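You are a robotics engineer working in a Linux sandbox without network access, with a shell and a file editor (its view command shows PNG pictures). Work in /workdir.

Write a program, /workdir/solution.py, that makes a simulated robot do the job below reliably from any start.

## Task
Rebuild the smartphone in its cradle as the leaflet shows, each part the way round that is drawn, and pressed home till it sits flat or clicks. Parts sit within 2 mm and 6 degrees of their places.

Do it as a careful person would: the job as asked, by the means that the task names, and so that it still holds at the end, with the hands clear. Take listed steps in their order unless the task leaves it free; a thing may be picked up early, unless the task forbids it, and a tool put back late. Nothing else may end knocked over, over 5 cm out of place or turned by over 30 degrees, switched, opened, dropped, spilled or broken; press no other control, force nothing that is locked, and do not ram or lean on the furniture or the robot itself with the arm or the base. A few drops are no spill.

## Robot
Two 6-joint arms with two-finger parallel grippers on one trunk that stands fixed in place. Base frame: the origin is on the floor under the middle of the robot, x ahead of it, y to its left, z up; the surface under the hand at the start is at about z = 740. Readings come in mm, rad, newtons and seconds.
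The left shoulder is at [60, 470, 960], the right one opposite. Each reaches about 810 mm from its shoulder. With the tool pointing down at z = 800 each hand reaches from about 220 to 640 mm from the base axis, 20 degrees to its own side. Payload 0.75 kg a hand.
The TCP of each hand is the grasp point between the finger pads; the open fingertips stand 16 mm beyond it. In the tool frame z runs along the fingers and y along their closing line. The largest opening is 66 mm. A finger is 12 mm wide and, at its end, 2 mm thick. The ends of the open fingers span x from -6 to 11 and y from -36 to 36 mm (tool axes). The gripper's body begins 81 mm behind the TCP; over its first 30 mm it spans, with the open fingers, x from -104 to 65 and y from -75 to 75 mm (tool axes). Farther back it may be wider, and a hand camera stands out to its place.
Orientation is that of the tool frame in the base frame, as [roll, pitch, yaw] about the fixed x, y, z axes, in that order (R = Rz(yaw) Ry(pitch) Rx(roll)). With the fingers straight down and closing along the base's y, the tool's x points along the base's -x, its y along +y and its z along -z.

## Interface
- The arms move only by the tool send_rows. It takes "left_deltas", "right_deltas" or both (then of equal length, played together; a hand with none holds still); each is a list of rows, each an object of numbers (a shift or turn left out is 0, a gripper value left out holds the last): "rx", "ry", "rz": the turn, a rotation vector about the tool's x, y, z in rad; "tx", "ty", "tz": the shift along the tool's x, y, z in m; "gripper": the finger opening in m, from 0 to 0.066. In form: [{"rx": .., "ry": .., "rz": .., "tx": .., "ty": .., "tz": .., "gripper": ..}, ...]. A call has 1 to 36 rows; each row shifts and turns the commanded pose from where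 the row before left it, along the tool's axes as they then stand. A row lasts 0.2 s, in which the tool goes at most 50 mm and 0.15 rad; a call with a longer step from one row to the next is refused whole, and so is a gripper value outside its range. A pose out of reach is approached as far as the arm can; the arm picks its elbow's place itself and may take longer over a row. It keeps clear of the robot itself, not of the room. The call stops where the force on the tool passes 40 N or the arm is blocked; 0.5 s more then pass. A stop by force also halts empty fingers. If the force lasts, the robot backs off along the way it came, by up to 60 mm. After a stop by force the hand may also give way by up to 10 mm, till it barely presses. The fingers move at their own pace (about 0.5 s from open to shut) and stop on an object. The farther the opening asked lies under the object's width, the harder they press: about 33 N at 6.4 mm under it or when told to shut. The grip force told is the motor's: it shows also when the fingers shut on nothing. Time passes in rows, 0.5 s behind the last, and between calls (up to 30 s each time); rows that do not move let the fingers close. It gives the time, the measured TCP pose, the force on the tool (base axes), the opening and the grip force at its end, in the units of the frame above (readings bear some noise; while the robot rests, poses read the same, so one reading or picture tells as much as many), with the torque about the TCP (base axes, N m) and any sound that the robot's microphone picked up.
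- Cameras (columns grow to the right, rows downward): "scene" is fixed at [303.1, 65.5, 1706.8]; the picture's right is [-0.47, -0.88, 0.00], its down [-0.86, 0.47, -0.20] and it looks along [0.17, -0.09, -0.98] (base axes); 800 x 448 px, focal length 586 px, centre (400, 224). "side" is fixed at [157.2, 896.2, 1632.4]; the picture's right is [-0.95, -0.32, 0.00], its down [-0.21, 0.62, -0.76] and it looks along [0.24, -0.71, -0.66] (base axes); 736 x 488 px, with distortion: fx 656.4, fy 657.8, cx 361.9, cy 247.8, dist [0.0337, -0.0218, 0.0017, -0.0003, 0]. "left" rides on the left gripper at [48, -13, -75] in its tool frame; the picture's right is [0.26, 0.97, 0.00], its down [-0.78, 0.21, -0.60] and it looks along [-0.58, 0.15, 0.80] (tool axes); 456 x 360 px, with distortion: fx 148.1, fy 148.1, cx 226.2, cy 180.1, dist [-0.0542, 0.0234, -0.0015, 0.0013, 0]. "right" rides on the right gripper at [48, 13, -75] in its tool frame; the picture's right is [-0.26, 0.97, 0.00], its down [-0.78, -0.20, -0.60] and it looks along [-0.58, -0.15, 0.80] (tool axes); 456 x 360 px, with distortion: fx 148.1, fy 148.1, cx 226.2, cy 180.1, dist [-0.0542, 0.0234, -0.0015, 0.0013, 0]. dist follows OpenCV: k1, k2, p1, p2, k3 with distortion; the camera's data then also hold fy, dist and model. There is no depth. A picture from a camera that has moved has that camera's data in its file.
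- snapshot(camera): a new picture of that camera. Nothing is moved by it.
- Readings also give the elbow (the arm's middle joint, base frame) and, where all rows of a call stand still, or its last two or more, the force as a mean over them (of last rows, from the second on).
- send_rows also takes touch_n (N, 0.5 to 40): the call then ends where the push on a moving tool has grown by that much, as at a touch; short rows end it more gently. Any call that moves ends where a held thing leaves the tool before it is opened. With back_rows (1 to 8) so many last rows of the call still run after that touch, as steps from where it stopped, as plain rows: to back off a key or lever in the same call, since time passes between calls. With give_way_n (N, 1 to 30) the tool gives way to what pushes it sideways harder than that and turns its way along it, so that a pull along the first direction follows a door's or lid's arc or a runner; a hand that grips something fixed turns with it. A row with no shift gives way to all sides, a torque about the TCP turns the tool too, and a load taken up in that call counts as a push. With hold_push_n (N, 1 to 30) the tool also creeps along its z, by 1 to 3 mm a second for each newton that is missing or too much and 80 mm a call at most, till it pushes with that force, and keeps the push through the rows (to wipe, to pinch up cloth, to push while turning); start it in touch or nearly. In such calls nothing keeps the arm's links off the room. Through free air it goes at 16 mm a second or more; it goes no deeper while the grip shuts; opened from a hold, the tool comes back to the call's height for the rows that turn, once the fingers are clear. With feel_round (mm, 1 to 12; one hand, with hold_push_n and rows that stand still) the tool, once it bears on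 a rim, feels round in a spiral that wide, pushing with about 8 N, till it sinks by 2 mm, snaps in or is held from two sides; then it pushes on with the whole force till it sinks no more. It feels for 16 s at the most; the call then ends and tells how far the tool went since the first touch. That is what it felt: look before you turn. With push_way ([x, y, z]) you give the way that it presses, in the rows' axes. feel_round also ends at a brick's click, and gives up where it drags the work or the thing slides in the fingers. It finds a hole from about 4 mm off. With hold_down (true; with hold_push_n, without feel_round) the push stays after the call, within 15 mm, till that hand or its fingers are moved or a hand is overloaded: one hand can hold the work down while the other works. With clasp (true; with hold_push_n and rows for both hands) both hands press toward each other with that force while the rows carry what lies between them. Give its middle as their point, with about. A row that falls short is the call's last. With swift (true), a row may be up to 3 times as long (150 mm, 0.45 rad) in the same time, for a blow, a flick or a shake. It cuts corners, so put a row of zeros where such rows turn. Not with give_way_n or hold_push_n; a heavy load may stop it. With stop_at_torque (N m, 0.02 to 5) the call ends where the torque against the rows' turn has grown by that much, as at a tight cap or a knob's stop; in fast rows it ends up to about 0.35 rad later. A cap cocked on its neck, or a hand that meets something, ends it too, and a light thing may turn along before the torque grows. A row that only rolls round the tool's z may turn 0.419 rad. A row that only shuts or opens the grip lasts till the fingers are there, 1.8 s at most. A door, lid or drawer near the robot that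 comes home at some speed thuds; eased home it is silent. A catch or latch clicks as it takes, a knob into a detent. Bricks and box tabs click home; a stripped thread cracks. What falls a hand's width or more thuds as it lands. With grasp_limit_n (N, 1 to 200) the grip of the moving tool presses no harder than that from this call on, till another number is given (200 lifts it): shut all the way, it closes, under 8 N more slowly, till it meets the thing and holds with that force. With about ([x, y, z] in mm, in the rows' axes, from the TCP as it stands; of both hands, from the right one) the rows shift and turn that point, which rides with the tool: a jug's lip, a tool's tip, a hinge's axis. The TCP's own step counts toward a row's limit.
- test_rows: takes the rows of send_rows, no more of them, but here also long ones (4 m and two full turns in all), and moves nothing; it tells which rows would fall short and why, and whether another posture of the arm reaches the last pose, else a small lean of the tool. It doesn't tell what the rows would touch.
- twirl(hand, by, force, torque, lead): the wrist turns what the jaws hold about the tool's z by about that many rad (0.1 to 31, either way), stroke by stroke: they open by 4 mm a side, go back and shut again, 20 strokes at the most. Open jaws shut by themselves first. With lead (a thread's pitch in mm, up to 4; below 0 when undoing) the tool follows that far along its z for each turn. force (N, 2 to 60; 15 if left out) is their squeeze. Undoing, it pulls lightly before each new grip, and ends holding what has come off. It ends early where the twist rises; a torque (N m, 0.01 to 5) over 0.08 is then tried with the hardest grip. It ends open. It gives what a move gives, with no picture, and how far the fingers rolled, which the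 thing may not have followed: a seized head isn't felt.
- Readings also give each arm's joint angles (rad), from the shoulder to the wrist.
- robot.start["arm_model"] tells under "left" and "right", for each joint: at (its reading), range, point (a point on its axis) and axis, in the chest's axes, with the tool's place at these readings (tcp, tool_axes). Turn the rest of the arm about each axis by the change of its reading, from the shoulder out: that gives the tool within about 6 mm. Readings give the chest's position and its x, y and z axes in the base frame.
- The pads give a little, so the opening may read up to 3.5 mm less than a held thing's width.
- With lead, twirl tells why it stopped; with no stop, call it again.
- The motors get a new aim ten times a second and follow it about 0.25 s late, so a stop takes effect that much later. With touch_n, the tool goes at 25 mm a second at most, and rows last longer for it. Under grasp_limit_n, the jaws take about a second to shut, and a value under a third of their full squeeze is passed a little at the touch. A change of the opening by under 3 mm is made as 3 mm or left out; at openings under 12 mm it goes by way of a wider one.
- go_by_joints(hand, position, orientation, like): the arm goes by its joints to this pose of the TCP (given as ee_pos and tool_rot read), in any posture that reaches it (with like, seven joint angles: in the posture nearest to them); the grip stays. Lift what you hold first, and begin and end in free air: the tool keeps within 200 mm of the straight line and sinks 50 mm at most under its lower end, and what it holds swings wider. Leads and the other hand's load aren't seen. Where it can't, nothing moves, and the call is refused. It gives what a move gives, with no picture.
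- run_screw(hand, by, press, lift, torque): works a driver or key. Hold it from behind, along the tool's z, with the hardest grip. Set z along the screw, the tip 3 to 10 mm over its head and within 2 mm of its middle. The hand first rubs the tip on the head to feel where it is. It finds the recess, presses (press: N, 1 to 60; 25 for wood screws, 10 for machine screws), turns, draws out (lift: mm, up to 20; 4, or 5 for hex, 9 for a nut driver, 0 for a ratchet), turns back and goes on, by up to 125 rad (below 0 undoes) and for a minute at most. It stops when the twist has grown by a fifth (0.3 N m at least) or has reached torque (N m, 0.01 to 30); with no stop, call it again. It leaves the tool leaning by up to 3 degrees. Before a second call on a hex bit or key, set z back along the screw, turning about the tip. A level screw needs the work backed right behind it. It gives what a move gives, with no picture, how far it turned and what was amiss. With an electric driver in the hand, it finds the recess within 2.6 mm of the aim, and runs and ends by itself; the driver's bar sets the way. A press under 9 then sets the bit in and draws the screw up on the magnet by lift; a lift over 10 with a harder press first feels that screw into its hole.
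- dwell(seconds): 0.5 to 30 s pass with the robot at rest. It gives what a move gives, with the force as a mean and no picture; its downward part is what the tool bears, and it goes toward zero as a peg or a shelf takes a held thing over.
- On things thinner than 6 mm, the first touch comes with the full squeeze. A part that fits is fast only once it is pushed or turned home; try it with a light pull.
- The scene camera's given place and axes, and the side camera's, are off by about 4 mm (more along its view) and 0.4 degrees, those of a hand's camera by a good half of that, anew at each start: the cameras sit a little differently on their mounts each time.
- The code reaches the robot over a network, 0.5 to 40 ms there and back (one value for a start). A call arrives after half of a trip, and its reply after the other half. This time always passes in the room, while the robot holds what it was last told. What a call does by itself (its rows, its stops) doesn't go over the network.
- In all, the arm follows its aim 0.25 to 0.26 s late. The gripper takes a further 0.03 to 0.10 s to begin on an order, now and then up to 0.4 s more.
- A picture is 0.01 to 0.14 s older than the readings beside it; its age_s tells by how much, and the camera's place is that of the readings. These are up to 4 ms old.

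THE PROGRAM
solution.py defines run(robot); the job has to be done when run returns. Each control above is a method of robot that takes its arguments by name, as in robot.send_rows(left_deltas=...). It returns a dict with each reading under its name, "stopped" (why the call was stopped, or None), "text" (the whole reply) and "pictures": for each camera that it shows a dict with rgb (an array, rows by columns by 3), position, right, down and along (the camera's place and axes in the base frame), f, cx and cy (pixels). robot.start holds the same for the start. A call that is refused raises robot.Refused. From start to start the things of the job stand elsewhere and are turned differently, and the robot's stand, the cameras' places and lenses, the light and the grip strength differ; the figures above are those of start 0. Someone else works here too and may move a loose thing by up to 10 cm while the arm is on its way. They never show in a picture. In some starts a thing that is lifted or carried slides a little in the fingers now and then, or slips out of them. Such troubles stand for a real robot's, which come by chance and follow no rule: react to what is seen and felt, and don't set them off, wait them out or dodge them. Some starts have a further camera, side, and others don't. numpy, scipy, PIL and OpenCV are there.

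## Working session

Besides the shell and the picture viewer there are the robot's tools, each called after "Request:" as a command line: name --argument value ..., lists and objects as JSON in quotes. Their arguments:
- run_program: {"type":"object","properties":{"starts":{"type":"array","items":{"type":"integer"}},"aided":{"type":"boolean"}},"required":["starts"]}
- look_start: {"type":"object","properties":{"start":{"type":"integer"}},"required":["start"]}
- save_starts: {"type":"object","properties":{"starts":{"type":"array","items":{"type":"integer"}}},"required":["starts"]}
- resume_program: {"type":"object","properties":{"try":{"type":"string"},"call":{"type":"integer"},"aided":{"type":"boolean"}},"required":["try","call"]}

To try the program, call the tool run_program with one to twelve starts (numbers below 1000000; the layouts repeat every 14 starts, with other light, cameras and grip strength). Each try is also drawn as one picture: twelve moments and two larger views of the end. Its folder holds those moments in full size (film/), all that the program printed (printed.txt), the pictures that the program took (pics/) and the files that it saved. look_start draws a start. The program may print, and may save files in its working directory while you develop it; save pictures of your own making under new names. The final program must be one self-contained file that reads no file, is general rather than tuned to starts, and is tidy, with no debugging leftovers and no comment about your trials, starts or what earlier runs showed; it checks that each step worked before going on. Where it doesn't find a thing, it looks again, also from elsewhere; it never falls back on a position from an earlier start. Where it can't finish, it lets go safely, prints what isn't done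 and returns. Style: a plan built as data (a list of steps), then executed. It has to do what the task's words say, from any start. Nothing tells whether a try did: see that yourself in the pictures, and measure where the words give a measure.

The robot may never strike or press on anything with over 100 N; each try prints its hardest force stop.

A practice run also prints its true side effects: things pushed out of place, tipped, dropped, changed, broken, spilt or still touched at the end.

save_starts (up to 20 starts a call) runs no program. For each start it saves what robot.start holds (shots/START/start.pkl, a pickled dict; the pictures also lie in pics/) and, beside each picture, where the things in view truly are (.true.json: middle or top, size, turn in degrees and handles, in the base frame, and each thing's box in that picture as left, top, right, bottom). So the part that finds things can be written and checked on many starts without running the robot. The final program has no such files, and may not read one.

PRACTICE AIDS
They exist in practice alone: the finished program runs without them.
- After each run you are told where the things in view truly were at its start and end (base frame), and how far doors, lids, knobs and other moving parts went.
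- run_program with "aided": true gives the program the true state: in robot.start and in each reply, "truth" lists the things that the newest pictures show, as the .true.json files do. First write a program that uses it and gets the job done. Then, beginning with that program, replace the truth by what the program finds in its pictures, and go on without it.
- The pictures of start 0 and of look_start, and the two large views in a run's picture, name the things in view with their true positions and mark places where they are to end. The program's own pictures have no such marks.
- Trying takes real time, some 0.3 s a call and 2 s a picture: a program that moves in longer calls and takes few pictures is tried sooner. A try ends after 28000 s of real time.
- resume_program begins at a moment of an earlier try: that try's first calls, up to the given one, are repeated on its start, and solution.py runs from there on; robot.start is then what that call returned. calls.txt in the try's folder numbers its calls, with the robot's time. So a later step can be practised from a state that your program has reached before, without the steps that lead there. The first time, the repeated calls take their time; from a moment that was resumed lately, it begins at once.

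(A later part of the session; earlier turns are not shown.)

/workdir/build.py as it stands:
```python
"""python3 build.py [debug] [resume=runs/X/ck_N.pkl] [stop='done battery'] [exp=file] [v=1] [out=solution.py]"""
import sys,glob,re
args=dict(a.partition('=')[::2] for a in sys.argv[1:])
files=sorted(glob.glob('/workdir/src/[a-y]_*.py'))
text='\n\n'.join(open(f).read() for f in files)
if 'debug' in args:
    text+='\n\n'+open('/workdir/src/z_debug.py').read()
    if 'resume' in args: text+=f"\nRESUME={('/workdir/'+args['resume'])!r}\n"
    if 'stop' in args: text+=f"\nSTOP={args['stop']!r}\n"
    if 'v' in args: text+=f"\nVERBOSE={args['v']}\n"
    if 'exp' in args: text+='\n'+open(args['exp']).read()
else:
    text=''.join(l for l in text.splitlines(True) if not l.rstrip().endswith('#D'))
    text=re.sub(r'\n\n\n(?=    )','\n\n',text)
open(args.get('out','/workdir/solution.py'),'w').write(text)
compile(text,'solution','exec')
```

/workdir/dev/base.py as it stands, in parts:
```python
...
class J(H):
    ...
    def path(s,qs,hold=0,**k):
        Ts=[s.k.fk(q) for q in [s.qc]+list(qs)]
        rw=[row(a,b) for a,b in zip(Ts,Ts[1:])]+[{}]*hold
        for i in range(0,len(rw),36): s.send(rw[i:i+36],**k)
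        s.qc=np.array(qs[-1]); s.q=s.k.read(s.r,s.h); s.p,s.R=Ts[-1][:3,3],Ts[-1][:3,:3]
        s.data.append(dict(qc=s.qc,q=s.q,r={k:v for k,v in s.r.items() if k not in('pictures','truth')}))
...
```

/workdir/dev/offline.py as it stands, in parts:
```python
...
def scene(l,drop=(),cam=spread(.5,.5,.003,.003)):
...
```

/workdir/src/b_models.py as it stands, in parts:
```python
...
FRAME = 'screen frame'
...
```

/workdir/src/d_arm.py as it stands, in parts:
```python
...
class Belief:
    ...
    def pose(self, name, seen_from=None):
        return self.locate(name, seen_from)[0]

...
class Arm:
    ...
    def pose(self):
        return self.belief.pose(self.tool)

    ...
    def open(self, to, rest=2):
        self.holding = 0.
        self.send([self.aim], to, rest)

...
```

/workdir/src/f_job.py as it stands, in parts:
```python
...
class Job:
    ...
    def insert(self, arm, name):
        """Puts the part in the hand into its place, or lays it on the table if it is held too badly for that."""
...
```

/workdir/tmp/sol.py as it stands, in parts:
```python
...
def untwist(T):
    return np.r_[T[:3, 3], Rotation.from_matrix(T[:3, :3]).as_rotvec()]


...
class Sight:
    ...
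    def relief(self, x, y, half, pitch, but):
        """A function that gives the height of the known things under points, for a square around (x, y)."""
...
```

Request:
run_program --starts '[16,18,23,31]' --aided true

```text
start 16: the program ran to its end; ended at 1553 s after 1029 calls; force stops 0; side effects: none; picture: runs/035_start16/film.png
truly, at the start (base frame, mm): screen frame middle [552.0, 103.0, 756.0], turned -78.0 degrees; earpiece middle [548.0, -359.0, 755.0], turned -104.0 degrees; loudspeaker middle [526.0, -225.0, 756.0], turned -104.0 degrees; vibration unit middle [495.0, -345.0, 756.0], turned -104.0 degrees; main board middle [418.0, 75.0, 755.0], turned -78.0 degrees; flat battery pack middle [400.0, 163.0, 756.0], turned -78.0 degrees; main camera middle [579.0, -239.0, 756.0], turned -104.0 degrees; wide camera middle [564.0, -299.0, 756.0], turned -104.0 degrees; charging socket block middle [510.0, -285.0, 756.0], turned -104.0 degrees; chip shield middle [466.0, -238.0, 754.0], turned -104.0 degrees; card reader middle [448.0, -306.0, 754.0], turned -104.0 degrees; board cover middle [413.0, -214.0, 754.0], turned -104.0 degrees; speaker cover middle [391.0, -301.0, 754.0], turned -104.0 degrees; back cover middle [525.0, 219.0, 750.0], turned -93.0 degrees; wide parts mat middle [492.0, 136.0, 746.0], turned -78.0 degrees; module mat middle [481.0, -278.0, 746.0], turned -104.0 degrees
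truly, at the end (base frame, mm): screen frame middle [540.0, -55.0, 761.0], turned -90.0 degrees; loudspeaker middle [489.0, -39.0, 765.0], turned -90.0 degrees; vibration unit middle [488.0, -76.0, 765.0], turned -90.0 degrees; main board middle [572.0, -55.0, 764.0], turned -90.0 degrees; flat battery pack middle [529.0, -55.0, 765.0], turned -90.0 degrees; main camera middle [594.0, -35.0, 766.0], turned -91.0 degrees; wide camera middle [595.0, -52.0, 765.0], turned -91.0 degrees; charging socket block middle [489.0, -60.0, 765.0], turned -92.0 degrees; chip shield middle [572.0, -43.0, 766.0], turned -90.0 degrees; card reader middle [572.0, -69.0, 766.0], turned -90.0 degrees; board cover middle [572.0, -55.0, 768.0], turned -92.0 degrees; speaker cover middle [489.0, -55.0, 768.0], turned -91.0 degrees; back cover middle [540.0, -55.0, 766.0], turned -90.0 degrees; power button middle [385.0, 470.0, 754.0], turned -90.0 degrees; module mat middle [481.0, -278.0, 746.0], turned -104.0 degrees; top cap middle [444.0, 505.0, 751.0], turned -90.0 degrees
FINISHED
END calls 1029 pictures 211 cpu 84

start 18: the program ran to its end; ended at 278 s after 174 calls; force stops 0; side effects: none; picture: runs/035_start18/film.png
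truly, at the start (base frame, mm): screen frame middle [570.0, 149.0, 756.0], turned -84.0 degrees; earpiece middle [553.0, -305.0, 755.0], turned -104.0 degrees; loudspeaker middle [530.0, -171.0, 756.0], turned -104.0 degrees; vibration unit middle [500.0, -292.0, 756.0], turned -104.0 degrees; main board middle [434.0, 136.0, 755.0], turned -84.0 degrees; flat battery pack middle [425.0, 226.0, 756.0], turned -84.0 degrees; main camera middle [583.0, -185.0, 756.0], turned -104.0 degrees; wide camera middle [568.0, -245.0, 756.0], turned -104.0 degrees; charging socket block middle [515.0, -232.0, 756.0], turned -104.0 degrees; chip shield middle [470.0, -184.0, 754.0], turned -104.0 degrees; card reader middle [453.0, -252.0, 754.0], turned -104.0 degrees; board cover middle [417.0, -161.0, 754.0], turned -104.0 degrees; speaker cover middle [395.0, -248.0, 754.0], turned -104.0 degrees; back cover middle [534.0, 320.0, 748.0], turned 64.0 degrees; module mat middle [486.0, -224.0, 746.0], turned -104.0 degrees; wide parts mat middle [514.0, 189.0, 746.0], turned -84.0 degrees
truly, at the end (base frame, mm): screen frame middle [540.0, -5.0, 761.0], turned -90.0 degrees; earpiece middle [596.0, -22.0, 764.0], turned -90.0 degrees; loudspeaker middle [530.0, -171.0, 756.0], turned -104.0 degrees; vibration unit middle [500.0, -292.0, 756.0], turned -104.0 degrees; main board middle [434.0, 136.0, 755.0], turned -84.0 degrees; flat battery pack middle [425.0, 226.0, 756.0], turned -84.0 degrees; main camera middle [394.0, 57.0, 743.0], turned -91.0 degrees; wide camera middle [595.0, -2.0, 765.0], turned -91.0 degrees; charging socket block middle [515.0, -232.0, 756.0], turned -104.0 degrees; chip shield middle [470.0, -184.0, 754.0], turned -104.0 degrees; card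 reader middle [453.0, -252.0, 754.0], turned -104.0 degrees; board cover middle [417.0, -161.0, 754.0], turned -104.0 degrees; speaker cover middle [395.0, -248.0, 754.0], turned -104.0 degrees; back cover middle [534.0, 320.0, 748.0], turned 64.0 degrees; wide parts mat middle [514.0, 189.0, 746.0], turned -84.0 degrees; wide plug middle [355.0, -508.0, 744.0], turned -90.0 degrees
Traceback (most recent call last):
  File "solution.py", line 1508, in run
    try: experiment(job)
         ~~~~~~~~~~^^^^^
  File "solution.py", line 1497, in experiment
    action(job, *names)
    ~~~~~~^^^^^^^^^^^^^
  File "solution.py", line 1386, in fit
    elif self.carry(name):
         ~~~~~~~~~~^^^^^^
  File "solution.py", line 1321, in carry
    if not self.pick(leg.arm, name, leg.grip):
           ~~~~~~~~~^^^^^^^^^^^^^^^^^^^^^^^^^
  File "solution.py", line 1186, in pick
    self.find(name)
    ~~~~~~~~~^^^^^^
  File "solution.py", line 1054, in find
    raise Unfinished(f'the {name} was not found')
<run_path>.Unfinished: the main camera was not found

END calls 174 pictures 48 cpu 23

start 23: the program ran to its end; ended at 107 s after 54 calls; force stops 0; side effects: none; picture: runs/035_start23/film.png
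truly, at the start (base frame, mm): screen frame middle [531.0, 227.0, 756.0], turned -88.0 degrees; earpiece middle [579.0, -154.0, 755.0], turned -87.0 degrees; loudspeaker middle [518.0, -33.0, 756.0], turned -87.0 degrees; vibration unit middle [524.0, -157.0, 756.0], turned -87.0 degrees; main board middle [394.0, 222.0, 755.0], turned -88.0 degrees; flat battery pack middle [391.0, 312.0, 756.0], turned -88.0 degrees; main camera middle [573.0, -30.0, 756.0], turned -87.0 degrees; wide camera middle [576.0, -92.0, 756.0], turned -87.0 degrees; charging socket block middle [521.0, -95.0, 756.0], turned -87.0 degrees; chip shield middle [464.0, -63.0, 754.0], turned -87.0 degrees; card reader middle [468.0, -133.0, 754.0], turned -87.0 degrees; board cover middle [407.0, -56.0, 754.0], turned -87.0 degrees; speaker cover middle [412.0, -146.0, 754.0], turned -87.0 degrees; back cover middle [514.0, 391.0, 749.0], turned -15.0 degrees; module mat middle [491.0, -96.0, 746.0], turned -87.0 degrees; wide plug middle [354.0, -408.0, 744.0], turned -90.0 degrees
truly, at the end (base frame, mm): screen frame middle [531.0, 226.0, 756.0], turned -88.0 degrees; earpiece middle [579.0, -154.0, 755.0], turned -87.0 degrees; loudspeaker middle [518.0, -33.0, 756.0], turned -87.0 degrees; vibration unit middle [524.0, -157.0, 756.0], turned -87.0 degrees; main board middle [394.0, 222.0, 755.0], turned -88.0 degrees; flat battery pack middle [391.0, 312.0, 756.0], turned -88.0 degrees; main camera middle [573.0, -30.0, 756.0], turned -87.0 degrees; wide camera middle [576.0, -92.0, 756.0], turned -87.0 degrees; charging socket block middle [521.0, -95.0, 756.0], turned -87.0 degrees; chip shield middle [464.0, -63.0, 754.0], turned -87.0 degrees; card reader middle [468.0,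 -133.0, 754.0], turned -87.0 degrees; board cover middle [407.0, -56.0, 754.0], turned -87.0 degrees; speaker cover middle [412.0, -146.0, 754.0], turned -87.0 degrees; back cover middle [514.0, 391.0, 749.0], turned -15.0 degrees; module mat middle [491.0, -96.0, 746.0], turned -87.0 degrees; wide parts mat middle [477.0, 270.0, 746.0], turned -88.0 degrees
^^^^^^^^^^^^
  File "solution.py", line 688, in call
    raise Dropped
<run_path>.Dropped

During handling of the above exception, another exception occurred:

Traceback (most recent call last):
  File "solution.py", line 1508, in run
    try: experiment(job)
         ~~~~~~~~~~^^^^^
  File "solution.py", line 1497, in experiment
    action(job, *names)
    ~~~~~~^^^^^^^^^^^^^
  File "solution.py", line 1386, in fit
    elif self.carry(name):
         ~~~~~~~~~~^^^^^^
  File "solution.py", line 1333, in carry
    self.find(name)
    ~~~~~~~~~^^^^^^
  File "solution.py", line 1054, in find
    raise Unfinished(f'the {name} was not found')
<run_path>.Unfinished: the screen frame was not found

END calls 54 pictures 21 cpu 24

start 31: the program ran to its end; ended at 1049 s after 705 calls; force stops 0; side effects: none; picture: runs/035_start31/film.png
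truly, at the start (base frame, mm): screen frame middle [570.0, 210.0, 756.0], turned -80.0 degrees; earpiece middle [604.0, -277.0, 755.0], turned -97.0 degrees; loudspeaker middle [564.0, -147.0, 756.0], turned -97.0 degrees; vibration unit middle [549.0, -270.0, 756.0], turned -97.0 degrees; main board middle [435.0, 186.0, 755.0], turned -80.0 degrees; flat battery pack middle [419.0, 274.0, 756.0], turned -80.0 degrees; main camera middle [619.0, -154.0, 756.0], turned -97.0 degrees; wide camera middle [611.0, -216.0, 756.0], turned -97.0 degrees; charging socket block middle [557.0, -209.0, 756.0], turned -97.0 degrees; chip shield middle [506.0, -167.0, 754.0], turned -97.0 degrees; card reader middle [498.0, -237.0, 754.0], turned -97.0 degrees; board cover middle [451.0, -151.0, 754.0], turned -97.0 degrees; speaker cover middle [440.0, -240.0, 754.0], turned -97.0 degrees; back cover middle [595.0, 354.0, 748.0], turned 80.0 degrees; module mat middle [527.0, -205.0, 746.0], turned -97.0 degrees; wide plug middle [354.0, -458.0, 744.0], turned -90.0 degrees
truly, at the end (base frame, mm): screen frame middle [540.0, 45.0, 761.0], turned -90.0 degrees; earpiece middle [596.0, 27.0, 764.0], turned -90.0 degrees; loudspeaker middle [489.0, 61.0, 765.0], turned -90.0 degrees; vibration unit middle [488.0, 24.0, 765.0], turned -90.0 degrees; main board middle [572.0, 45.0, 764.0], turned -90.0 degrees; flat battery pack middle [529.0, 45.0, 765.0], turned -90.0 degrees; main camera middle [594.0, 64.0, 766.0], turned -89.0 degrees; wide camera middle [595.0, 48.0, 765.0], turned -91.0 degrees; charging socket block middle [488.0, 39.0, 765.0], turned -89.0 degrees; chip shield middle [572.0, 56.0, 766.0], turned -88.0 degrees; card reader middle [572.0, 31.0,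 766.0], turned -89.0 degrees; board cover middle [572.0, 45.0, 768.0], turned -91.0 degrees; speaker cover middle [488.0, 45.0, 768.0], turned -90.0 degrees; back cover middle [540.0, 45.0, 766.0], turned -90.0 degrees; wide plug middle [354.0, -458.0, 744.0], turned -90.0 degrees; wide parts mat middle [510.0, 245.0, 746.0], turned -80.0 degrees
FINISHED
END calls 705 pictures 179 cpu 69
```

```bash
cd /workdir && python3 tmp/sum.py 035_start16 035_start18 035_start23 035_start31; tail -60 runs/035_start23/trace.txt | cut -c1-200 | head -40
```

```text
== 035_start16
screen fr: l0/28> r0/28t0 found r0/28t0 H2/0.0 (0.4,0.2) @62
earpiece: r0/28t0 D4.3 D7.0 D5.8 D4.0 SHIFT r90/28t0 D0.6 (0.5,0.2) @168
wide came: r0/36t0 H0/0.0 (0.2,1.3) P11+ (0.2,0.2) @208
main came: r0/36t2 H4/0.0 (0.4,0.8) P27+ (0.4,-0.1) @253
vibration: r0/28t0 D0.7 (0.1,0.1) @290
loudspeak: r0/28t0 D0.3 (0.2,0.0) @322
charging : r0/28t0 H5/0.0 (0.2,1.4) P16+ (0.3,0.4) @369
  ? vib (1.9,1.7) lou (0.3,0.2) r90/28t0 D1.2 D1.1 D1.0 D1.0 SHIFT l-90/36t0 D0.5 vib (0.4,0.0) @484
main boar: r0/28t0 MISS12 r0/28t0 MISS12 r0/28t0 MISS12 r0/36t0 MISS12 r0/36t0 MISS12 r0/36t0 MISS-53 r90/36t0 MISS-4 r0/36t0 MISS-53 r90/36t0 MISS-4 r0/36t0 MISS-53 r90/36t0 found r90/28t0 D0.2 (0.4,0.2) @729
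card read: r0/28t0 H0/0.0 (0.3,1.6) P6+ (0.3,0.5) @768
chip shie: r0/36t0 H4/0.0 (0.3,1.1) P11+ (0.1,0.4) @809
battery: l0/28> <stopped  (): the held thing left t> DROP@828 found r0/28t0 D0.2 (0.2,0.9) @864
speaker c: r0/28t0 H0/2.6 (0.3,1.1) P16+ (0.3,-0.2) @913
board cov: r0/28t0 H6/0.4 (0.5,1.4) P16+ (0.9,0.4) @958
back cove: l0/28> r0/28t0 H5/0.0 (0.9,0.2) P22+ (0.7,-0.9) @1028
 FINISHED END calls 1029 pictures 211 cpu 84
== 035_start18
screen fr: l0/36t4 H4/0.0 (0.3,0.3) @40
earpiece: r0/28t8 D0.7 (0.2,0.5) @73
wide came: r0/36t16 H0/0.0 (0.1,1.4) P6+ (0.5,0.6) @117
main came: r0/28> l0/36t10 END calls 174 pictures 48 cpu 23
== 035_start23
screen fr: l0/28t0 <stopped  (): the held thing left t> DROP@20 END calls 54 pictures 21 cpu 24
== 035_start31
screen fr: l0/28t0 H1/0.0 (0.3,0.3) @35
earpiece: r0/28> r0/28> l0/28t0 D0.4 (0.2,0.1) @86
wide came: r0/28> l0/36t0 H0/0.0 (0.4,1.1) P16+ (0.2,0.4) @143
main came: r0/28> l0/36t0 H0/0.0 (0.5,1.1) P11+ (0.2,0.0) @197
vibration: r0/28t0 D0.5 (0.2,0.1) @234
loudspeak: r90/28t0 D0.5 (0.1,0.2) @273
charging : r90/36t0 H1/0.0 (0.3,1.6) P11+ (0.4,0.5) @316
main boar: l0/28t0 D1.1 D0.3 (0.3,0.0) @363
card read: r0/28> l0/36t0 H2/0.0 (0.5,1.7) P6+ (0.5,0.5) @419
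chip shie: r0/28> l0/28t0 H0/0.0 (0.2,1.8)[y0 t2] P11+ (0.4,0.7) @475
  ? mai (1.1,1.5) l0/28t0 D0.6 mai (0.6,0.2) @510
battery: l0/28t0 D0.7 (0.3,0.8) @539
speaker c: r0/36t2 H0/2.8 (0.9,1.1) P16+ (0.5,-0.5) @585
board cov: r0/28> l0/36t0 MISS-55 l0/36t0 l0/36t0 H1/0.0 (0.5,1.2) P16+ (0.3,0.2) @657
back cove: l0/10t8 H1/0.0 (0.8,0.2) P22+ (1.0,-0.8) @704
 FINISHED END calls 705 pictures 179 cpu 69
   candidate screen frame [547.33 204.72 745.62] 1.0 0.30 0.14
   candidate screen frame [526.29 203.1  745.63] 1.0 0.16 0.07
   run t=97.3 miss [ 0.97  1.51 -0.9 ] [ 2.53 -3.6   8.  ] F [-3.5  3.2 -0.8] sag [ -2.   1.  -2.  25.   2. -32.] q [-0.51 -0.12  2.48  0.86  0.37  1.94]
  picture 18 t=97.3
   see l wide mat        like 0.86 sup 0.75 shift [ 0.94  0.51 -0.31] [ 4.  2. -0.] chi 2.0 blur 0.57
     rough 0.034 [542. 226.   9.]
     rough 0.033 [ 540.  226. -171.]
     rough 0.032 [ 532.  232. -171.]
     rough 0.031 [540. 236.   9.]
   candidate screen frame [540.86 226.84 745.61] 9.0 0.55 0.28
   candidate screen frame [539.24 226.84 745.61] -171.0 0.45 0.22
   candidate screen frame [531.15 233.32 745.61] -171.0 0.44 0.21
   candidate screen frame [539.24 236.55 745.61] 9.0 0.58 0.31
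   run t=100.6 miss [-1.74  0.94  2.05] [ 1.12 -6.15 -1.12] F [-3.   2.4 -0.2] sag [ -1. -13.   6.  30.   2. -34.] q [-0.24 -0.17  2.54  0.63  0.24  2.38]
  picture 19 t=100.6
   see l wide mat        like 0.75 sup 0.63 shift [ 0.25  0.86 -0.42] [1. 2. 0.] chi 1.7 blur 0.57
     rough 0.038 [544. 226.   9.]
     rough 0.037 [ 539.  226. -171.]
     rough 0.035 [ 549.  228. -171.]
     rough 0.035 [534. 228.   9.]
   candidate screen frame [542.5 227.5 745.6] 9.0 0.55 0.28
   candidate screen frame [537.64 227.5  745.6 ] -171.0 0.50 0.24
   candidate screen frame [547.35 229.12 745.59] -171.0 0.51 0.27
   candidate screen frame [532.79 229.12 745.6 ] 9.0 0.59 0.32
   run t=106.7 miss [ 0.32  0.44 -0.12] [-1.91  4.2  -4.32] F [-3.6 -7.2  0.4] sag [ -0. -16.  -1.   9.   2.  -5.] q [ 1.11  0.57  1.45 -0.73  0.92 -1.63]
  picture 20 t=106.7
   see r module mat      like 0.93 sup 0.80 shift [-0.39  1.8   0.39] [ 6. -2.  1.] chi 2.0 blur 0.55
     rough 0.020 [ 493.  159. -111.]
     rough 0.019 [495. 159.  69.]
     rough 0.018 [ 483.  157. -119.]
     rough 0.018 [576. 159. -59.]
   candidate screen frame [491.63 155.76 747.07] -111.0 0.03 0.01
   candidate screen frame [493.24 155.76 747.07] 69.0 0.06 0.02
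   candidate screen frame [482.26 154.71 746.45] -119.0 0.03 0.02
   candidate screen frame [574.24 156.41 746.35] -59.0 0.07 0.02
^^^^^^^^^^^^
  File "solution.py", line 688, in call
    raise Dropped
<run_path>.Dropped
```

```bash
cd /workdir && head -75 runs/035_start23/trace.txt | cut -c1-170
```

```text
   run t=13.4 miss [ 0.06 -1.39  5.01] [-7.13 -7.99 -0.82] F [-5.3  6.5  1.4] sag [-2. -8.  1.  4. -2. -4.] q [-0.89  0.74  1.16  0.58  0.93  1.98]
  picture 0 t=13.4
     rough 0.050 [542.  98.  -4.]
     rough 0.034 [540. 111.  -4.]
     rough 0.033 [540.  87.  -8.]
     rough 0.032 [529. 100.  -4.]
   candidate cradle [542.22  97.79 746.  ] -4.0 0.95 0.86
   see l cradle          like 0.95 sup 0.86 shift [-0.93  1.31  2.01] [27. 25. 34.] chi 1.6 blur 0.70
   see l cradle          like 0.95 sup 0.86 shift [-0.21 -0.04  0.04] [-0.  1. -0.] chi 0.8 blur 0.62
   see l left tool       like 0.83 sup 0.60 shift [-0.05 -0.01 -0.06] [-0.  0. -0.] chi 0.7 blur 0.55
   run t=16.7 miss [ 0.55  0.41 -0.2 ] [ 3.81  1.06 -1.36] F [-4.2  4.3  0.7] sag [-1. -7. -1.  2.  1.  2.] q [-0.71  0.3   1.9   0.71  0.61  1.92]
  picture 1 t=16.7
     rough 0.042 [482. 273.   0.]
     rough 0.029 [465. 277.  -4.]
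     rough 0.027 [504. 269.   0.]
     rough 0.027 [479. 294.   0.]
   candidate wide mat [482.33 273.   746.  ] 0.0 0.84 0.75
   see l wide mat        like 0.84 sup 0.75 shift [ 0.09 -1.24 -1.74] [-3. -6.  6.] chi 2.7 blur 0.55
   see l wide mat        like 0.84 sup 0.75 shift [-0.04 -0.   -0.04] [ 0. -1. -0.] chi 0.5 blur 0.55
   see l left tool       like 0.90 sup 0.75 shift [-0.04 -0.02 -0.05] [-0. -1. -1.] chi 0.6 blur 0.56
   run t=19.1 miss [-0.32  0.4  -0.31] [-2.19 -0.59  0.83] F [-5.9  4.5  1.2] sag [-0. -8.  2.  4. -3. -3.] q [-0.68  0.3   1.9   0.71  0.59  1.95]
  picture 2 t=19.1
   see l wide mat        like 0.85 sup 0.75 shift [-0.6   0.43 -0.12] [2. 1. 1.] chi 1.9 blur 0.61
     rough 0.053 [521. 392.  75.]
     rough 0.047 [ 521.  392. -105.]
     rough 0.045 [ 518.  380. -105.]
     rough 0.045 [520. 382.  75.]
   candidate back cover [520.83 390.26 745.87] 75.0 0.89 0.83
   see l back cover      like 0.89 sup 0.83 shift [ 0.59  0.14 -1.62] [-14.  51.  -8.] chi 1.2 blur 0.58
FOUND back cover [520.83 390.66 744.29  -2.59   1.93  74.54]
   run t=24.7 miss [-0.28  1.36  4.07] [10.42 -4.98  3.08] F [-5.  -5.4  1.6] sag [  0. -10.   3.   3.  -6.  -1.] q [ 0.78  0.38  1.79 -0.72  0.66 -1.85]
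  picture 3 t=24.7
     rough 0.047 [493. -75.   4.]
     rough 0.035 [490. -59.   8.]
     rough 0.034 [497. -95.   4.]
     rough 0.033 [474. -82.   8.]
   candidate module mat [493.47 -75.45 746.  ] 4.0 0.90 0.73
   see r module mat      like 0.90 sup 0.73 shift [-2.32 -1.09  6.16] [ 14. -40.  19.] chi 1.9 blur 0.70
   see r module mat      like 0.90 sup 0.74 shift [-0.36  0.37  0.15] [1. 1. 1.] chi 2.0 blur 0.57
   see r right tool      like 0.92 sup 0.59 shift [-0.06 -0.05 -0.07] [ 0.  1. -1.] chi 1.1 blur 0.55
cradle [546.5   95.01 746.12  -0.     0.02  -0.35]
module mat [481.81 -80.82 745.99   0.01  -0.02   3.95]
wide mat [482.66 270.67 745.87   0.01  -0.01   1.49]
back cover [520.83 390.66 744.29  -2.59   1.93  74.54]
CK 10 survey t=25 truth [477.0, 270.0, 746.0] yaw -88.0 tilt 0 [740.0, 753.0]
LEG screen frame left cost 0.0 heading 0 lean 28 tilt [0. 0.]
   run t=30.9 miss [ 0.02 -0.08  0.09] [ 1.82 -0.8   0.96] F [-6.5  4.3  2.3] sag [-1. -7.  1.  8. -1. -7.] q [-0.58  0.61  1.67  0.56  0.53  2.13]
  picture 4 t=30.9
   see l wide mat        like 0.84 sup 0.77 shift [-0.46  0.56 -1.71] [ 4.  1. -3.] chi 2.7 blur 0.58
   see l screen frame    like 0.88 sup 0.58 shift [ 0.16 -0.03  0.34] [ 1. -3.  1.] chi 1.6 blur 0.60
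   OFFSET screen frame [-12.5  132.27  -5.08   1.66  -2.39  34.05]
   run t=32.9 miss [0.92 0.82 0.62] [1.47 1.75 0.67] F [-6.4  4.6  3. ] sag [ 0. -7. -1.  3.  2.  0.] q [-0.59  0.65  1.68  0.62  0.49  2.06]
  picture 5 t=32.9
   see l wide mat        like 0.81 sup 0.74 shift [-0.28 -0.42 -0.21] [-1. -0. -0.] chi 2.0 blur 0.59
   see l screen frame    like 0.90 sup 0.62 shift [-0.1  -0.19  0.16] [-1.  1. -1.] chi 1.8 blur 0.58
   OFFSET screen frame [-12.27 132.25  -4.99   0.67  -1.24  35.04]
   run t=35.7 miss [ 0.1   0.19 -0.44] [-2.81 -4.14  0.54] F [-6.6  5.8  2.4] sag [ 1. -7.  2. 10. -3. -8.] q [-0.58  0.66  1.67  0.61  0.5   2.08]
   run t=37.2 miss [-0.35  0.37  0.06] [ 2.09  3.09 -2.93] F [-5.5  4.4  2.3] sag [ 1. -8.  2.  5. -2. -0.] q [-0.58  0.68  1.67  0.65  0.48  2.03]
   at [-0.35  0.37  0.06] opening 66
   shut [-0.85  0.72  0.17] width 58.8 of 60
NEWS 41.4 ['stopped in row 4 (left hand): the held thing left the tool; the commanded pose is now the measured one']
CK 20 dropped screen frame t=41 truth [531.0, 226.0, 756.0] yaw -88.0 tilt 0 [753.0, 760.0]
   run t=44.5 miss [-1.97 -0.25 -1.73] [-2.42  6.21  8.78] F [-2.8  2.2  1.4] sag [-2. -7.  4.  2.  3. -9.] q [-0.63  0.38  1.77  0.65  0.59  2.08]
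  picture 6 t=44.5
   see l wide mat        like 0.85 sup 0.80 shift [0.28 0.4  0.19] [ 5. -1.  0.] chi 1.3 blur 0.56
     rough 0.026 [618.  31.  24.]
     rough 0.026 [ 620.   31. -156.]
     rough 0.026 [657.  67.  76.]
     rough 0.025 [628.  34.  24.]
   candidate screen frame [617.23  32.61 746.16] 24.0 0.07 -0.00
   candidate screen frame [618.84  32.61 746.16] -156.0 0.07 0.00
   candidate screen frame [657.93  65.82 743.07] 76.0 0.09 0.06
   candidate screen frame [626.91  35.84 746.16] 24.0 0.04 -0.01
   run t=47.9 miss [ 1.41 -0.51  2.62] [ 2.39 -7.6  -4.58] F [-6.4  5.1 -0.3] sag [-3. -9.  1.  9.  3. -9.] q [-0.6   0.44  1.68  0.6   0.61  2.15]
  picture 7 t=47.9
```

```bash
cd /workdir && cat dev/offline.py | head -60; sed -n 1,110p src/c_match.py
```

```text
import sys,os,subprocess
subprocess.run('python3 /workdir/build.py debug out=/workdir/tmp/sol.py v=0',shell=True,check=True)
sys.path.insert(0,'/workdir/tmp')
import sol; from sol import *
class FakeArm:
    def __init__(s,l): s.hand=l['cam']; s.tool=s.hand+' tool'; s.camera=s.hand+' camera'; s.opening=l['opening']; s.blur=l['blur']
def scene(l,drop=(),cam=spread(.5,.5,.003,.003)):
    b=Belief(); arm=FakeArm(l)
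    b.put(arm.camera,None,l['world'],cam); b.put(arm.tool,arm.camera,l['poses'][arm.tool],spread(.01,.01,1e-4,1e-4))
    for n,T in l['poses'].items():
        if n in SHAPES and n not in drop:
            p=l['parents'][n]; p=p if p in SHAPES or p==arm.tool else None
            b.put(n,p,inv(l['poses'][p])@T if p else l['world']@T,spread(.3,.2,.003,.003))
    return Sight(None,b),arm,Picture(l['pic'],arm.blur)
# ------------------------------------------------------------------------------------------------ matching

RGB_TO_YCC = np.array([[.299, .587, .114], [-.169, -.331, .5], [.5, -.419, -.081]], np.float32) * 1.7


def colour_of(paint):
    name, _, side = paint.partition('|')
    return RGB_TO_YCC @ np.array(PAINTS.get(name, (0, 0, 0)), np.float32) * (.72 if side else 1)


def smooth(image, sigma):
    return cv2.GaussianBlur(image, (0, 0), sigma)


def grow(mask, by):
    return cv2.dilate(mask.astype(np.uint8), cv2.getStructuringElement(cv2.MORPH_ELLIPSE, (2 * by + 1,) * 2)) > 0


def raster(bodies, x0, y0, pitch, width, height):
    """Draws (shape, pose in the camera) pairs on a grid of the plane z = 1.

    Returns each pixel's face number, its inverse depth, and the paint and body number of each face."""
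    xs = (x0 + pitch * np.arange(width)).astype(np.float32)
    ys = (y0 + pitch * np.arange(height)).astype(np.float32)
    near, face = np.zeros((height, width), np.float32), np.zeros((height, width), np.int16)
    drawn = [(UNKNOWN, -1)]
    for body, (shape, T) in enumerate(bodies):
        corners, normals, first = apply(T, shape.corners), shape.normals @ T[:3, :3].T, shape.first[:-1]
        offsets = np.sum(normals * corners[first], 1)
        cells = (corners[:, :2] / np.maximum(corners[:, 2:], 1e-3) - (x0, y0)) / pitch
        low = np.clip(np.ceil(np.minimum.reduceat(cells, first)), 0, (width, height)).astype(int)
        high = np.clip(np.floor(np.maximum.reduceat(cells, first)) + 1, 0, (width, height)).astype(int)
        behind = np.minimum.reduceat(corners[:, 2], first) < 1
        low[behind], high[behind] = 0, (width, height)
        edges = np.cross(corners[shape.next], corners)
        edges[np.abs(edges[:, 0]) < 1e-9, 0] = 1e-9
        slope, start, is_left = -edges[:, 1:2] / edges[:, :1], -edges[:, 2:] / edges[:, :1], edges[:, :1] > 0
        planes = (normals / np.minimum(offsets, -1e-3)[:, None]).astype(np.float32)
        facing = (offsets < -1e-3) & (high > low).all(1) & (np.maximum.reduceat(corners[:, 2], first) > 1)
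        for f in np.flatnonzero(facing):
            ring = slice(shape.first[f], shape.first[f + 1])
            box = slice(low[f, 1], high[f, 1]), slice(low[f, 0], high[f, 0])
            x, y = xs[box[1]], ys[box[0]]
            cut = slope[ring] * y + start[ring]
            left = np.where(is_left[ring], cut, -1e9).max(0).astype(np.float32)[:, None]
            right = np.where(is_left[ring], 1e9, cut).min(0).astype(np.float32)[:, None]
            nearness = (planes[f, 1] * y + planes[f, 2])[:, None] + planes[f, 0] * x
            front = (x >= left) & (x <= right) & (nearness > near[box])
            np.copyto(near[box], nearness, where=front)
            np.copyto(face[box], len(drawn), where=front)
            drawn.append((shape.paints[f], body))
    return face, near, drawn


def from_above(bodies, x, y, half, pitch):
    """The paints, and each pixel's paint number and height, in a square around (x, y); columns run along x, rows along y."""
    size, distance, level = 2 * int(half / pitch) + 1, 4000., bodies[0][1][2, 3]
    view, corner = inv(pose_of(np.diag([1., -1, -1]), (x, y, level + distance))), -(size // 2) * pitch / distance
    face, near, drawn = raster([(shape, view @ T) for shape, T in bodies], corner, corner, pitch / distance, size, size)
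    paints, numbers = np.unique([paint.partition('|')[0] for paint, _ in drawn], return_inverse=True)
    return paints, numbers[face[::-1]], level + distance - 1 / np.maximum(near[::-1], .5 / distance)


class Picture:
    def __init__(self, taken, blur=.7):
        self.image = taken['rgb'].astype(np.float32) @ RGB_TO_YCC.T
        self.focal = np.array([taken['f'], taken.get('fy', taken['f'])])
        self.centre = np.array([taken['cx'], taken['cy']])
        self.size = np.array(self.image.shape[1::-1])
        self.distortion = taken.get('dist', (0, 0, 0, 0, 0))
        U, _, V = np.linalg.svd(np.array([taken['right'], taken['down'], taken['along']], float).T)
        self.pose = pose_of(U @ V, taken['position'])
        self.blur, self.levels = blur, {}

    def sample(self, points, step):
        """The colours at which points in the camera's axes show, smoothed for a step in pixels, and which are in view."""
        if step not in self.levels:
            self.levels[step] = smooth(self.image, .8 * np.sqrt(step * step - 1)) if step > 1 else self.image
        x, y = (points[:, :2] / np.maximum(points[:, 2:], 1)).T
        k1, k2, p1, p2, _ = self.distortion
        r2 = np.minimum(x * x + y * y, 6)
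        gain = 1 + r2 * (k1 + k2 * r2)
        u = self.focal[0] * (x * gain + 2 * p1 * x * y + p2 * (r2 + 2 * x * x)) + self.centre[0]
        v = self.focal[1] * (y * gain + p1 * (r2 + 2 * y * y) + 2 * p2 * x * y) + self.centre[1]
        inside = (u > 1) & (u < self.size[0] - 2) & (v > 1) & (v < self.size[1] - 2)
        u, v = (np.resize(a.astype(np.float32), (len(points) // 256 + 1, 256)) for a in (u, v))
        colours = cv2.remap(self.levels[step], u, v, cv2.INTER_CUBIC, borderMode=cv2.BORDER_REPLICATE)
        return colours.reshape(-1, 3)[:len(points)], inside


class Template:
    """The models as the camera should see them, kept for a band of pixels along the edges of the moving ones."""

    def __init__(self, picture, moving, still, step):
        self.picture, self.step, self.empty = picture, step, True
        self.pitch = pitch = step / picture.focal[0]
        corners = np.vstack([apply(T, shape.corners) for shape, T in moving])
        seen = corners[:, :2] / np.maximum(corners[:, 2:], 5)
        self.low = low = np.maximum(seen.min(0) - 6 * pitch, -picture.centre / picture.focal)
        high = np.minimum(seen.max(0) + 6 * pitch, (picture.size - picture.centre) / picture.focal)
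        width, height = np.ceil((high - low) / pitch).astype(int)
        self.size = height, width
        if min(self.size) < 8:
            return
        fine, blur = (3, picture.blur) if step == 1 else (2, .8)
        face, near, drawn = raster(moving + still, *(low - pitch * (fine - 1) / (2 * fine)), pitch / fine, width * fine, height * fine)
        drawn = [(UNKNOWN if step == 1 and paint.startswith(SHADOWY) else paint, body) for paint, body in drawn]
        paints = [UNKNOWN] + sorted({paint for paint, _ in drawn} - {UNKNOWN})
        label = np.array([paints.index(paint) for paint, _ in drawn], np.uint8)[face]
        mine = np.array([0 <= body < len(moving) for _, body in drawn])[face]
```

```bash
cd /workdir && sed -n 110,244p src/c_match.py; cat tmp/raw.py tmp/c2.py
```

```text
        mine = np.array([0 <= body < len(moving) for _, body in drawn])[face]

        def pooled(mask):
            return cv2.resize(mask.view(np.uint8) * 255, (width, height), interpolation=cv2.INTER_AREA) > 0

        square, reach = np.ones((3, 3), np.uint8), int(1.5 + 1.5 * blur)
        own = cv2.dilate(near * mine, square)
        edges = pooled((cv2.dilate(label, square) != cv2.erode(label, square)) & (own > 0))
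        known = ~grow(pooled((label == 0) | ~mine & (own > 0) & (near > own * 1.012)), reach)
        known[[0, 1, -2, -1]] = known[:, [0, 1, -2, -1]] = False
        band = grow(edges, reach + 2) & known
        self.at, self.core = np.nonzero(band), grow(edges, reach)[band]
        if self.core.sum() < 20:
            return
        self.empty, count = False, len(self.core)
        own, mine = (layer[fine // 2::fine, fine // 2::fine] for layer in (own, mine))
        self.label, self.palette = label[fine // 2::fine, fine // 2::fine], np.array([colour_of(p) for p in paints])  #D
        self.mine = mine[band]
        nearness = np.where(mine, cv2.dilate(own, square), cv2.dilate(own, np.ones((2 * reach + 5,) * 2, np.uint8)))[band]
        self.points = np.c_[low[0] + pitch * self.at[1], low[1] + pitch * self.at[0], np.ones(count)] / np.maximum(nearness, 1e-4)[:, None]
        slot = np.full(self.size, -1)
        slot[band] = np.arange(count)
        beside = (slot[self.at[0] + dy, self.at[1] + dx] for dy, dx in ((0, 1), (0, -1), (1, 0), (-1, 0)))
        self.beside = [np.where(other < 0, slot[band], other) for other in beside]
        shares, colours = [], []
        self.kept = []  #D
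        for number, box in enumerate(ndimage.find_objects(label), 1):
            if box is None:
                continue
            y, x = (slice(max(b.start // fine - reach - 2, 0), min(b.stop // fine + reach + 3, n)) for b, n in zip(box, self.size))
            rows = slot[y, x]
            if rows.max() >= 0:
                patch = (label[y.start * fine:y.stop * fine, x.start * fine:x.stop * fine] == number).astype(np.float32)
                patch = smooth(cv2.resize(patch, rows.shape[::-1], interpolation=cv2.INTER_AREA), blur)
                shares.append(np.zeros((2, count), np.float32))
                shares[-1][:, rows[rows >= 0]] = patch[rows >= 0], (smooth(patch, .9) if step == 1 else patch)[rows >= 0]
                colours.append(colour_of(paints[number]))
                self.kept.append(paints[number])  #D
        self.bright_share, self.hue_share = np.stack(shares, 2)
        self.colours = self.nominal = np.array(colours)
        self.trust = np.ones(count, np.float32)

    def painted(self, colours):
        return np.hstack([self.bright_share @ colours[:, :1], self.hue_share @ colours[:, 1:]])

    def gradients(self, values):
        east, west, south, north = (values[other] for other in self.beside)
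        return (east - west) / 2, (south - north) / 2, east + west + south + north - 4 * values

    def around(self, values, sigma):
        sheet = np.zeros(self.size + values.shape[1:], np.float32)
        sheet[self.at] = values
        box = (int(2.4 * sigma) | 1,) * 2
        return (smooth(sheet, sigma) if sigma < 2 else cv2.blur(cv2.blur(sheet, box), box))[self.at]

    def explain(self, shift, freedom):
        """What is left of the picture once light and paints are fitted, with the moving bodies shifted."""
        image, self.inside = self.picture.sample(apply(shift, self.points), self.step)
        weight = self.inside * (self.trust + .02)
        sums = self.around(np.c_[weight * image[:, 0], weight * (self.bright_share @ self.colours[:, 0])], 5) + 1e-2
        shade = sums[:, 0] / sums[:, 1]
        level = (weight @ image[:, 0] + 1) / (weight @ (self.bright_share @ self.nominal[:, 0]) + 1)
        image /= (np.clip(shade * (weight.sum() + 1e-6) / (weight @ shade + 1e-6), .3, 3) * level)[:, None]
        if freedom:
            ridge, fitted = 1.5 / freedom, []
            for share, channels in ((self.bright_share, slice(0, 1)), (self.hue_share, slice(1, 3))):
                weighted = (share * weight[:, None]).T
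                fitted.append(np.linalg.solve(weighted @ share + ridge * np.eye(len(weighted)),
                                              weighted @ image[:, channels] + ridge * self.nominal[:, channels]))
            self.colours = np.hstack(fitted).astype(np.float32)
        self.image, self.model = image, self.painted(self.colours)
        return image - self.model

    def normal_equations(self, shift, anchor, freedom, scale):
        """Least squares for a further shift, counted in the axes of anchor."""
        rest = self.explain(shift, freedom)
        gx, gy, bend = self.gradients(self.model)
        slope = (gx * gx + gy * gy).sum(1)
        use = self.core & self.inside & (slope > 12)
        bend = bend[:, 0] * use
        self.softer = float((self.trust * bend) @ rest[:, 0] / ((self.trust * bend) @ bend + 1e3))
        rest[:, 0] -= self.softer * bend
        local = self.around(np.c_[(rest * rest).sum(1), slope], .8)
        self.trust = (1 / (1 + local[:, 0] / (3 * scale ** 2 + .5 * local[:, 1]))).astype(np.float32)
        points, weight, gx, gy, rest = self.points[use], self.trust[use] / (1 + slope[use] / 2500), gx[use], gy[use], rest[use]
        flows = []
        for axis in (0, 1):
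            way = np.zeros_like(points)
            way[:, axis], way[:, 2] = 1, -points[:, axis] / points[:, 2]
            way /= self.pitch * points[:, 2:]
            flows.append(np.hstack([way @ anchor[:3, :3], np.cross(points - anchor[:3, 3], way) @ anchor[:3, :3]]))
        U, V = flows
        self.last = use, weight, U, V, gx, gy, rest  #D
        xx, xy, yy = ((weight * (a * b).sum(1))[:, None] for a, b in ((gx, gx), (gx, gy), (gy, gy)))
        noise = 8 * max(weight @ (rest * rest).sum(1) / (weight.sum() + 1e-6), 30)
        return ((U.T @ (xx * U + xy * V) + V.T @ (xy * U + yy * V)) / noise,
                -(U.T @ (weight * (gx * rest).sum(1)) + V.T @ (weight * (gy * rest).sum(1))) / noise)

    def likeness(self):
        """How well the fine structure of the picture goes with that of the model, from -1 to 1."""
        if self.empty:
            return 0.
        inside = self.inside[:, None].astype(np.float32)
        weight = self.around(inside[:, 0], 2.5)[:, None] + 1e-3
        a, b = ((layer - self.around(layer * inside, 2.5) / weight) * inside * self.core[:, None]
                for layer in (self.image, self.painted((self.nominal + self.colours) / 2)))
        return float((a * b).sum() / np.sqrt((a * a).sum() * (b * b).sum() + 1e-6))

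    def support(self):
        """The share of the model's edges that the picture shows too, in the colours they should have."""
        if self.empty:
            return 0.
        seen, drawn = (np.hstack(self.gradients(layer * np.float32([1, 2, 2]))[:2]) for layer in (self.image, self.painted(self.nominal)))
        power = (drawn * drawn).sum(1)
        weight = self.core * self.inside * power / (power + 60)
        return float(weight @ (2 * (seen * drawn).sum(1) / ((seen * seen).sum(1) + power + 1e-3)) / (weight.sum() + 5))


def align(picture, moving, still, anchor, prior, steps):
    """Shifts the moving bodies, as one, till they match the picture; all poses are in the camera's axes.

    Returns the shift in the axes of anchor, the information that the picture gives on it, and the last template."""
    stiffness, shift, information = np.linalg.inv(prior), np.eye(4), np.zeros((6, 6))
    for step in steps:
        now, further = anchor @ shift, np.eye(4)
        template = Template(picture, [(shape, now @ inv(anchor) @ T) for shape, T in moving], still, step)
        for i in range(0 if template.empty else 9):
            freedom, scale = (1 if i else .05, 8) if step == 1 else (.03 * (i > 2), 16)
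            information, pull = template.normal_equations(now @ further @ inv(now), now, freedom, scale)
            change = np.linalg.solve(information + stiffness, pull - stiffness @ untwist(shift @ further))
            further = further @ twist(change)
            if i > 1 and change @ information @ change < .1:
                break
        shift = shift @ further
    return untwist(shift), information, template
import sys,pickle; sys.path.insert(0,'/workdir/dev')
import cv2,numpy as np,dbg
# raw.py RUN scale i j k ...  (pictures turned so that +x is up when the hand heads ahead)
L=pickle.load(open(f'/workdir/runs/{sys.argv[1]}/log.pkl','rb')); k=float(sys.argv[2])
ims=[dbg.label(cv2.resize(np.ascontiguousarray(L[int(i)]['pic']['rgb'][:240,80:380,::-1]),None,fx=k,fy=k,interpolation=cv2.INTER_CUBIC),f"{i} {L[int(i)]['cam'][0]} {L[int(i)]['tag']}") for i in sys.argv[3:]]
cv2.imwrite('/workdir/tmp/v.png',dbg.sheet(ims,1850))
import sys; sys.path.insert(0,'/workdir/dev')
from offline import *
def over(l,name,k=4,fit=True,box=None):
    s,arm,pic=scene(l); b=s.belief
    if fit:
        for n in ('cradle',): s.see(arm,pic,n)
    bodies=s.bodies(s.others([]),arm.camera)+[(TABLE,b.pose(None,arm.camera)),s.fingers(arm)]
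    c=apply(b.pose(name,arm.camera),SHAPES[name].corners); u=c[:,:2]/c[:,2:]
    pitch=1/pic.focal[0]/k; lo=u.min(0)-12*pitch; n=((u.max(0)+12*pitch-lo)/pitch).astype(int)
    face,near,drawn=raster(bodies,*lo,pitch,*n)
    paints=sorted({p for p,_ in drawn}); lab=np.array([paints.index(p) for p,_ in drawn])[face]
    x,y=np.meshgrid(lo[0]+pitch*np.arange(n[0]),lo[1]+pitch*np.arange(n[1]))
    B=np.linalg.inv(RGB_TO_YCC).T
    raw=pic.sample(np.c_[x.ravel(),y.ravel(),np.ones(x.size)]*100,1)[0].reshape(n[1],n[0],3)@B
    mod=smooth((np.array([colour_of(p) for p in paints])@B)[lab].astype(np.float32),k*arm.blur)
    return [np.clip(a,0,255).astype(np.uint8)[::-1,::-1,::-1] for a in (raw,mod)]
if __name__=='__main__':
    L=pickle.load(open(f'runs/{sys.argv[1]}/log.pkl','rb'))
    cv2.imwrite('tmp/v.png',np.hstack(over(L[int(sys.argv[2])],sys.argv[3],int(sys.argv[4]))))
```

```bash
cd /workdir && cat > tmp/d1.py <<'E'
import sys; sys.path.insert(0,'/workdir/dev')
from offline import *
L=pickle.load(open('runs/035_start23/log.pkl','rb'))
s,arm,pic=scene(L[7]); b=s.belief
print(untwist(b.pose(FRAME)), untwist(b.pose('wide mat')))
h=s.relief(540,226,295,2,[FRAME])
print(h(np.array([(x,226,0) for x in range(480,600,8)])))
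h=s.relief(540,226,100,2,[FRAME])
print(h(np.array([(x,226,0) for x in range(480,600,8)])))
E
python3 tmp/d1.py; python3 tmp/raw.py 035_start23 2 5 6 7 19
```

```text
[536.82 224.62 782.22  -0.01  -0.     0.03] [482.97 270.17 745.83   0.     0.     0.02]
[745.82 752.82 752.82 752.82 752.82 752.82 752.82 752.82 752.81 752.81 752.81 752.81 752.81 752.81 745.81]
[745.82 752.82 752.82 752.82 752.82 752.82 752.82 752.82 752.81 752.81 752.81 752.81 752.81 752.81 745.81]
```

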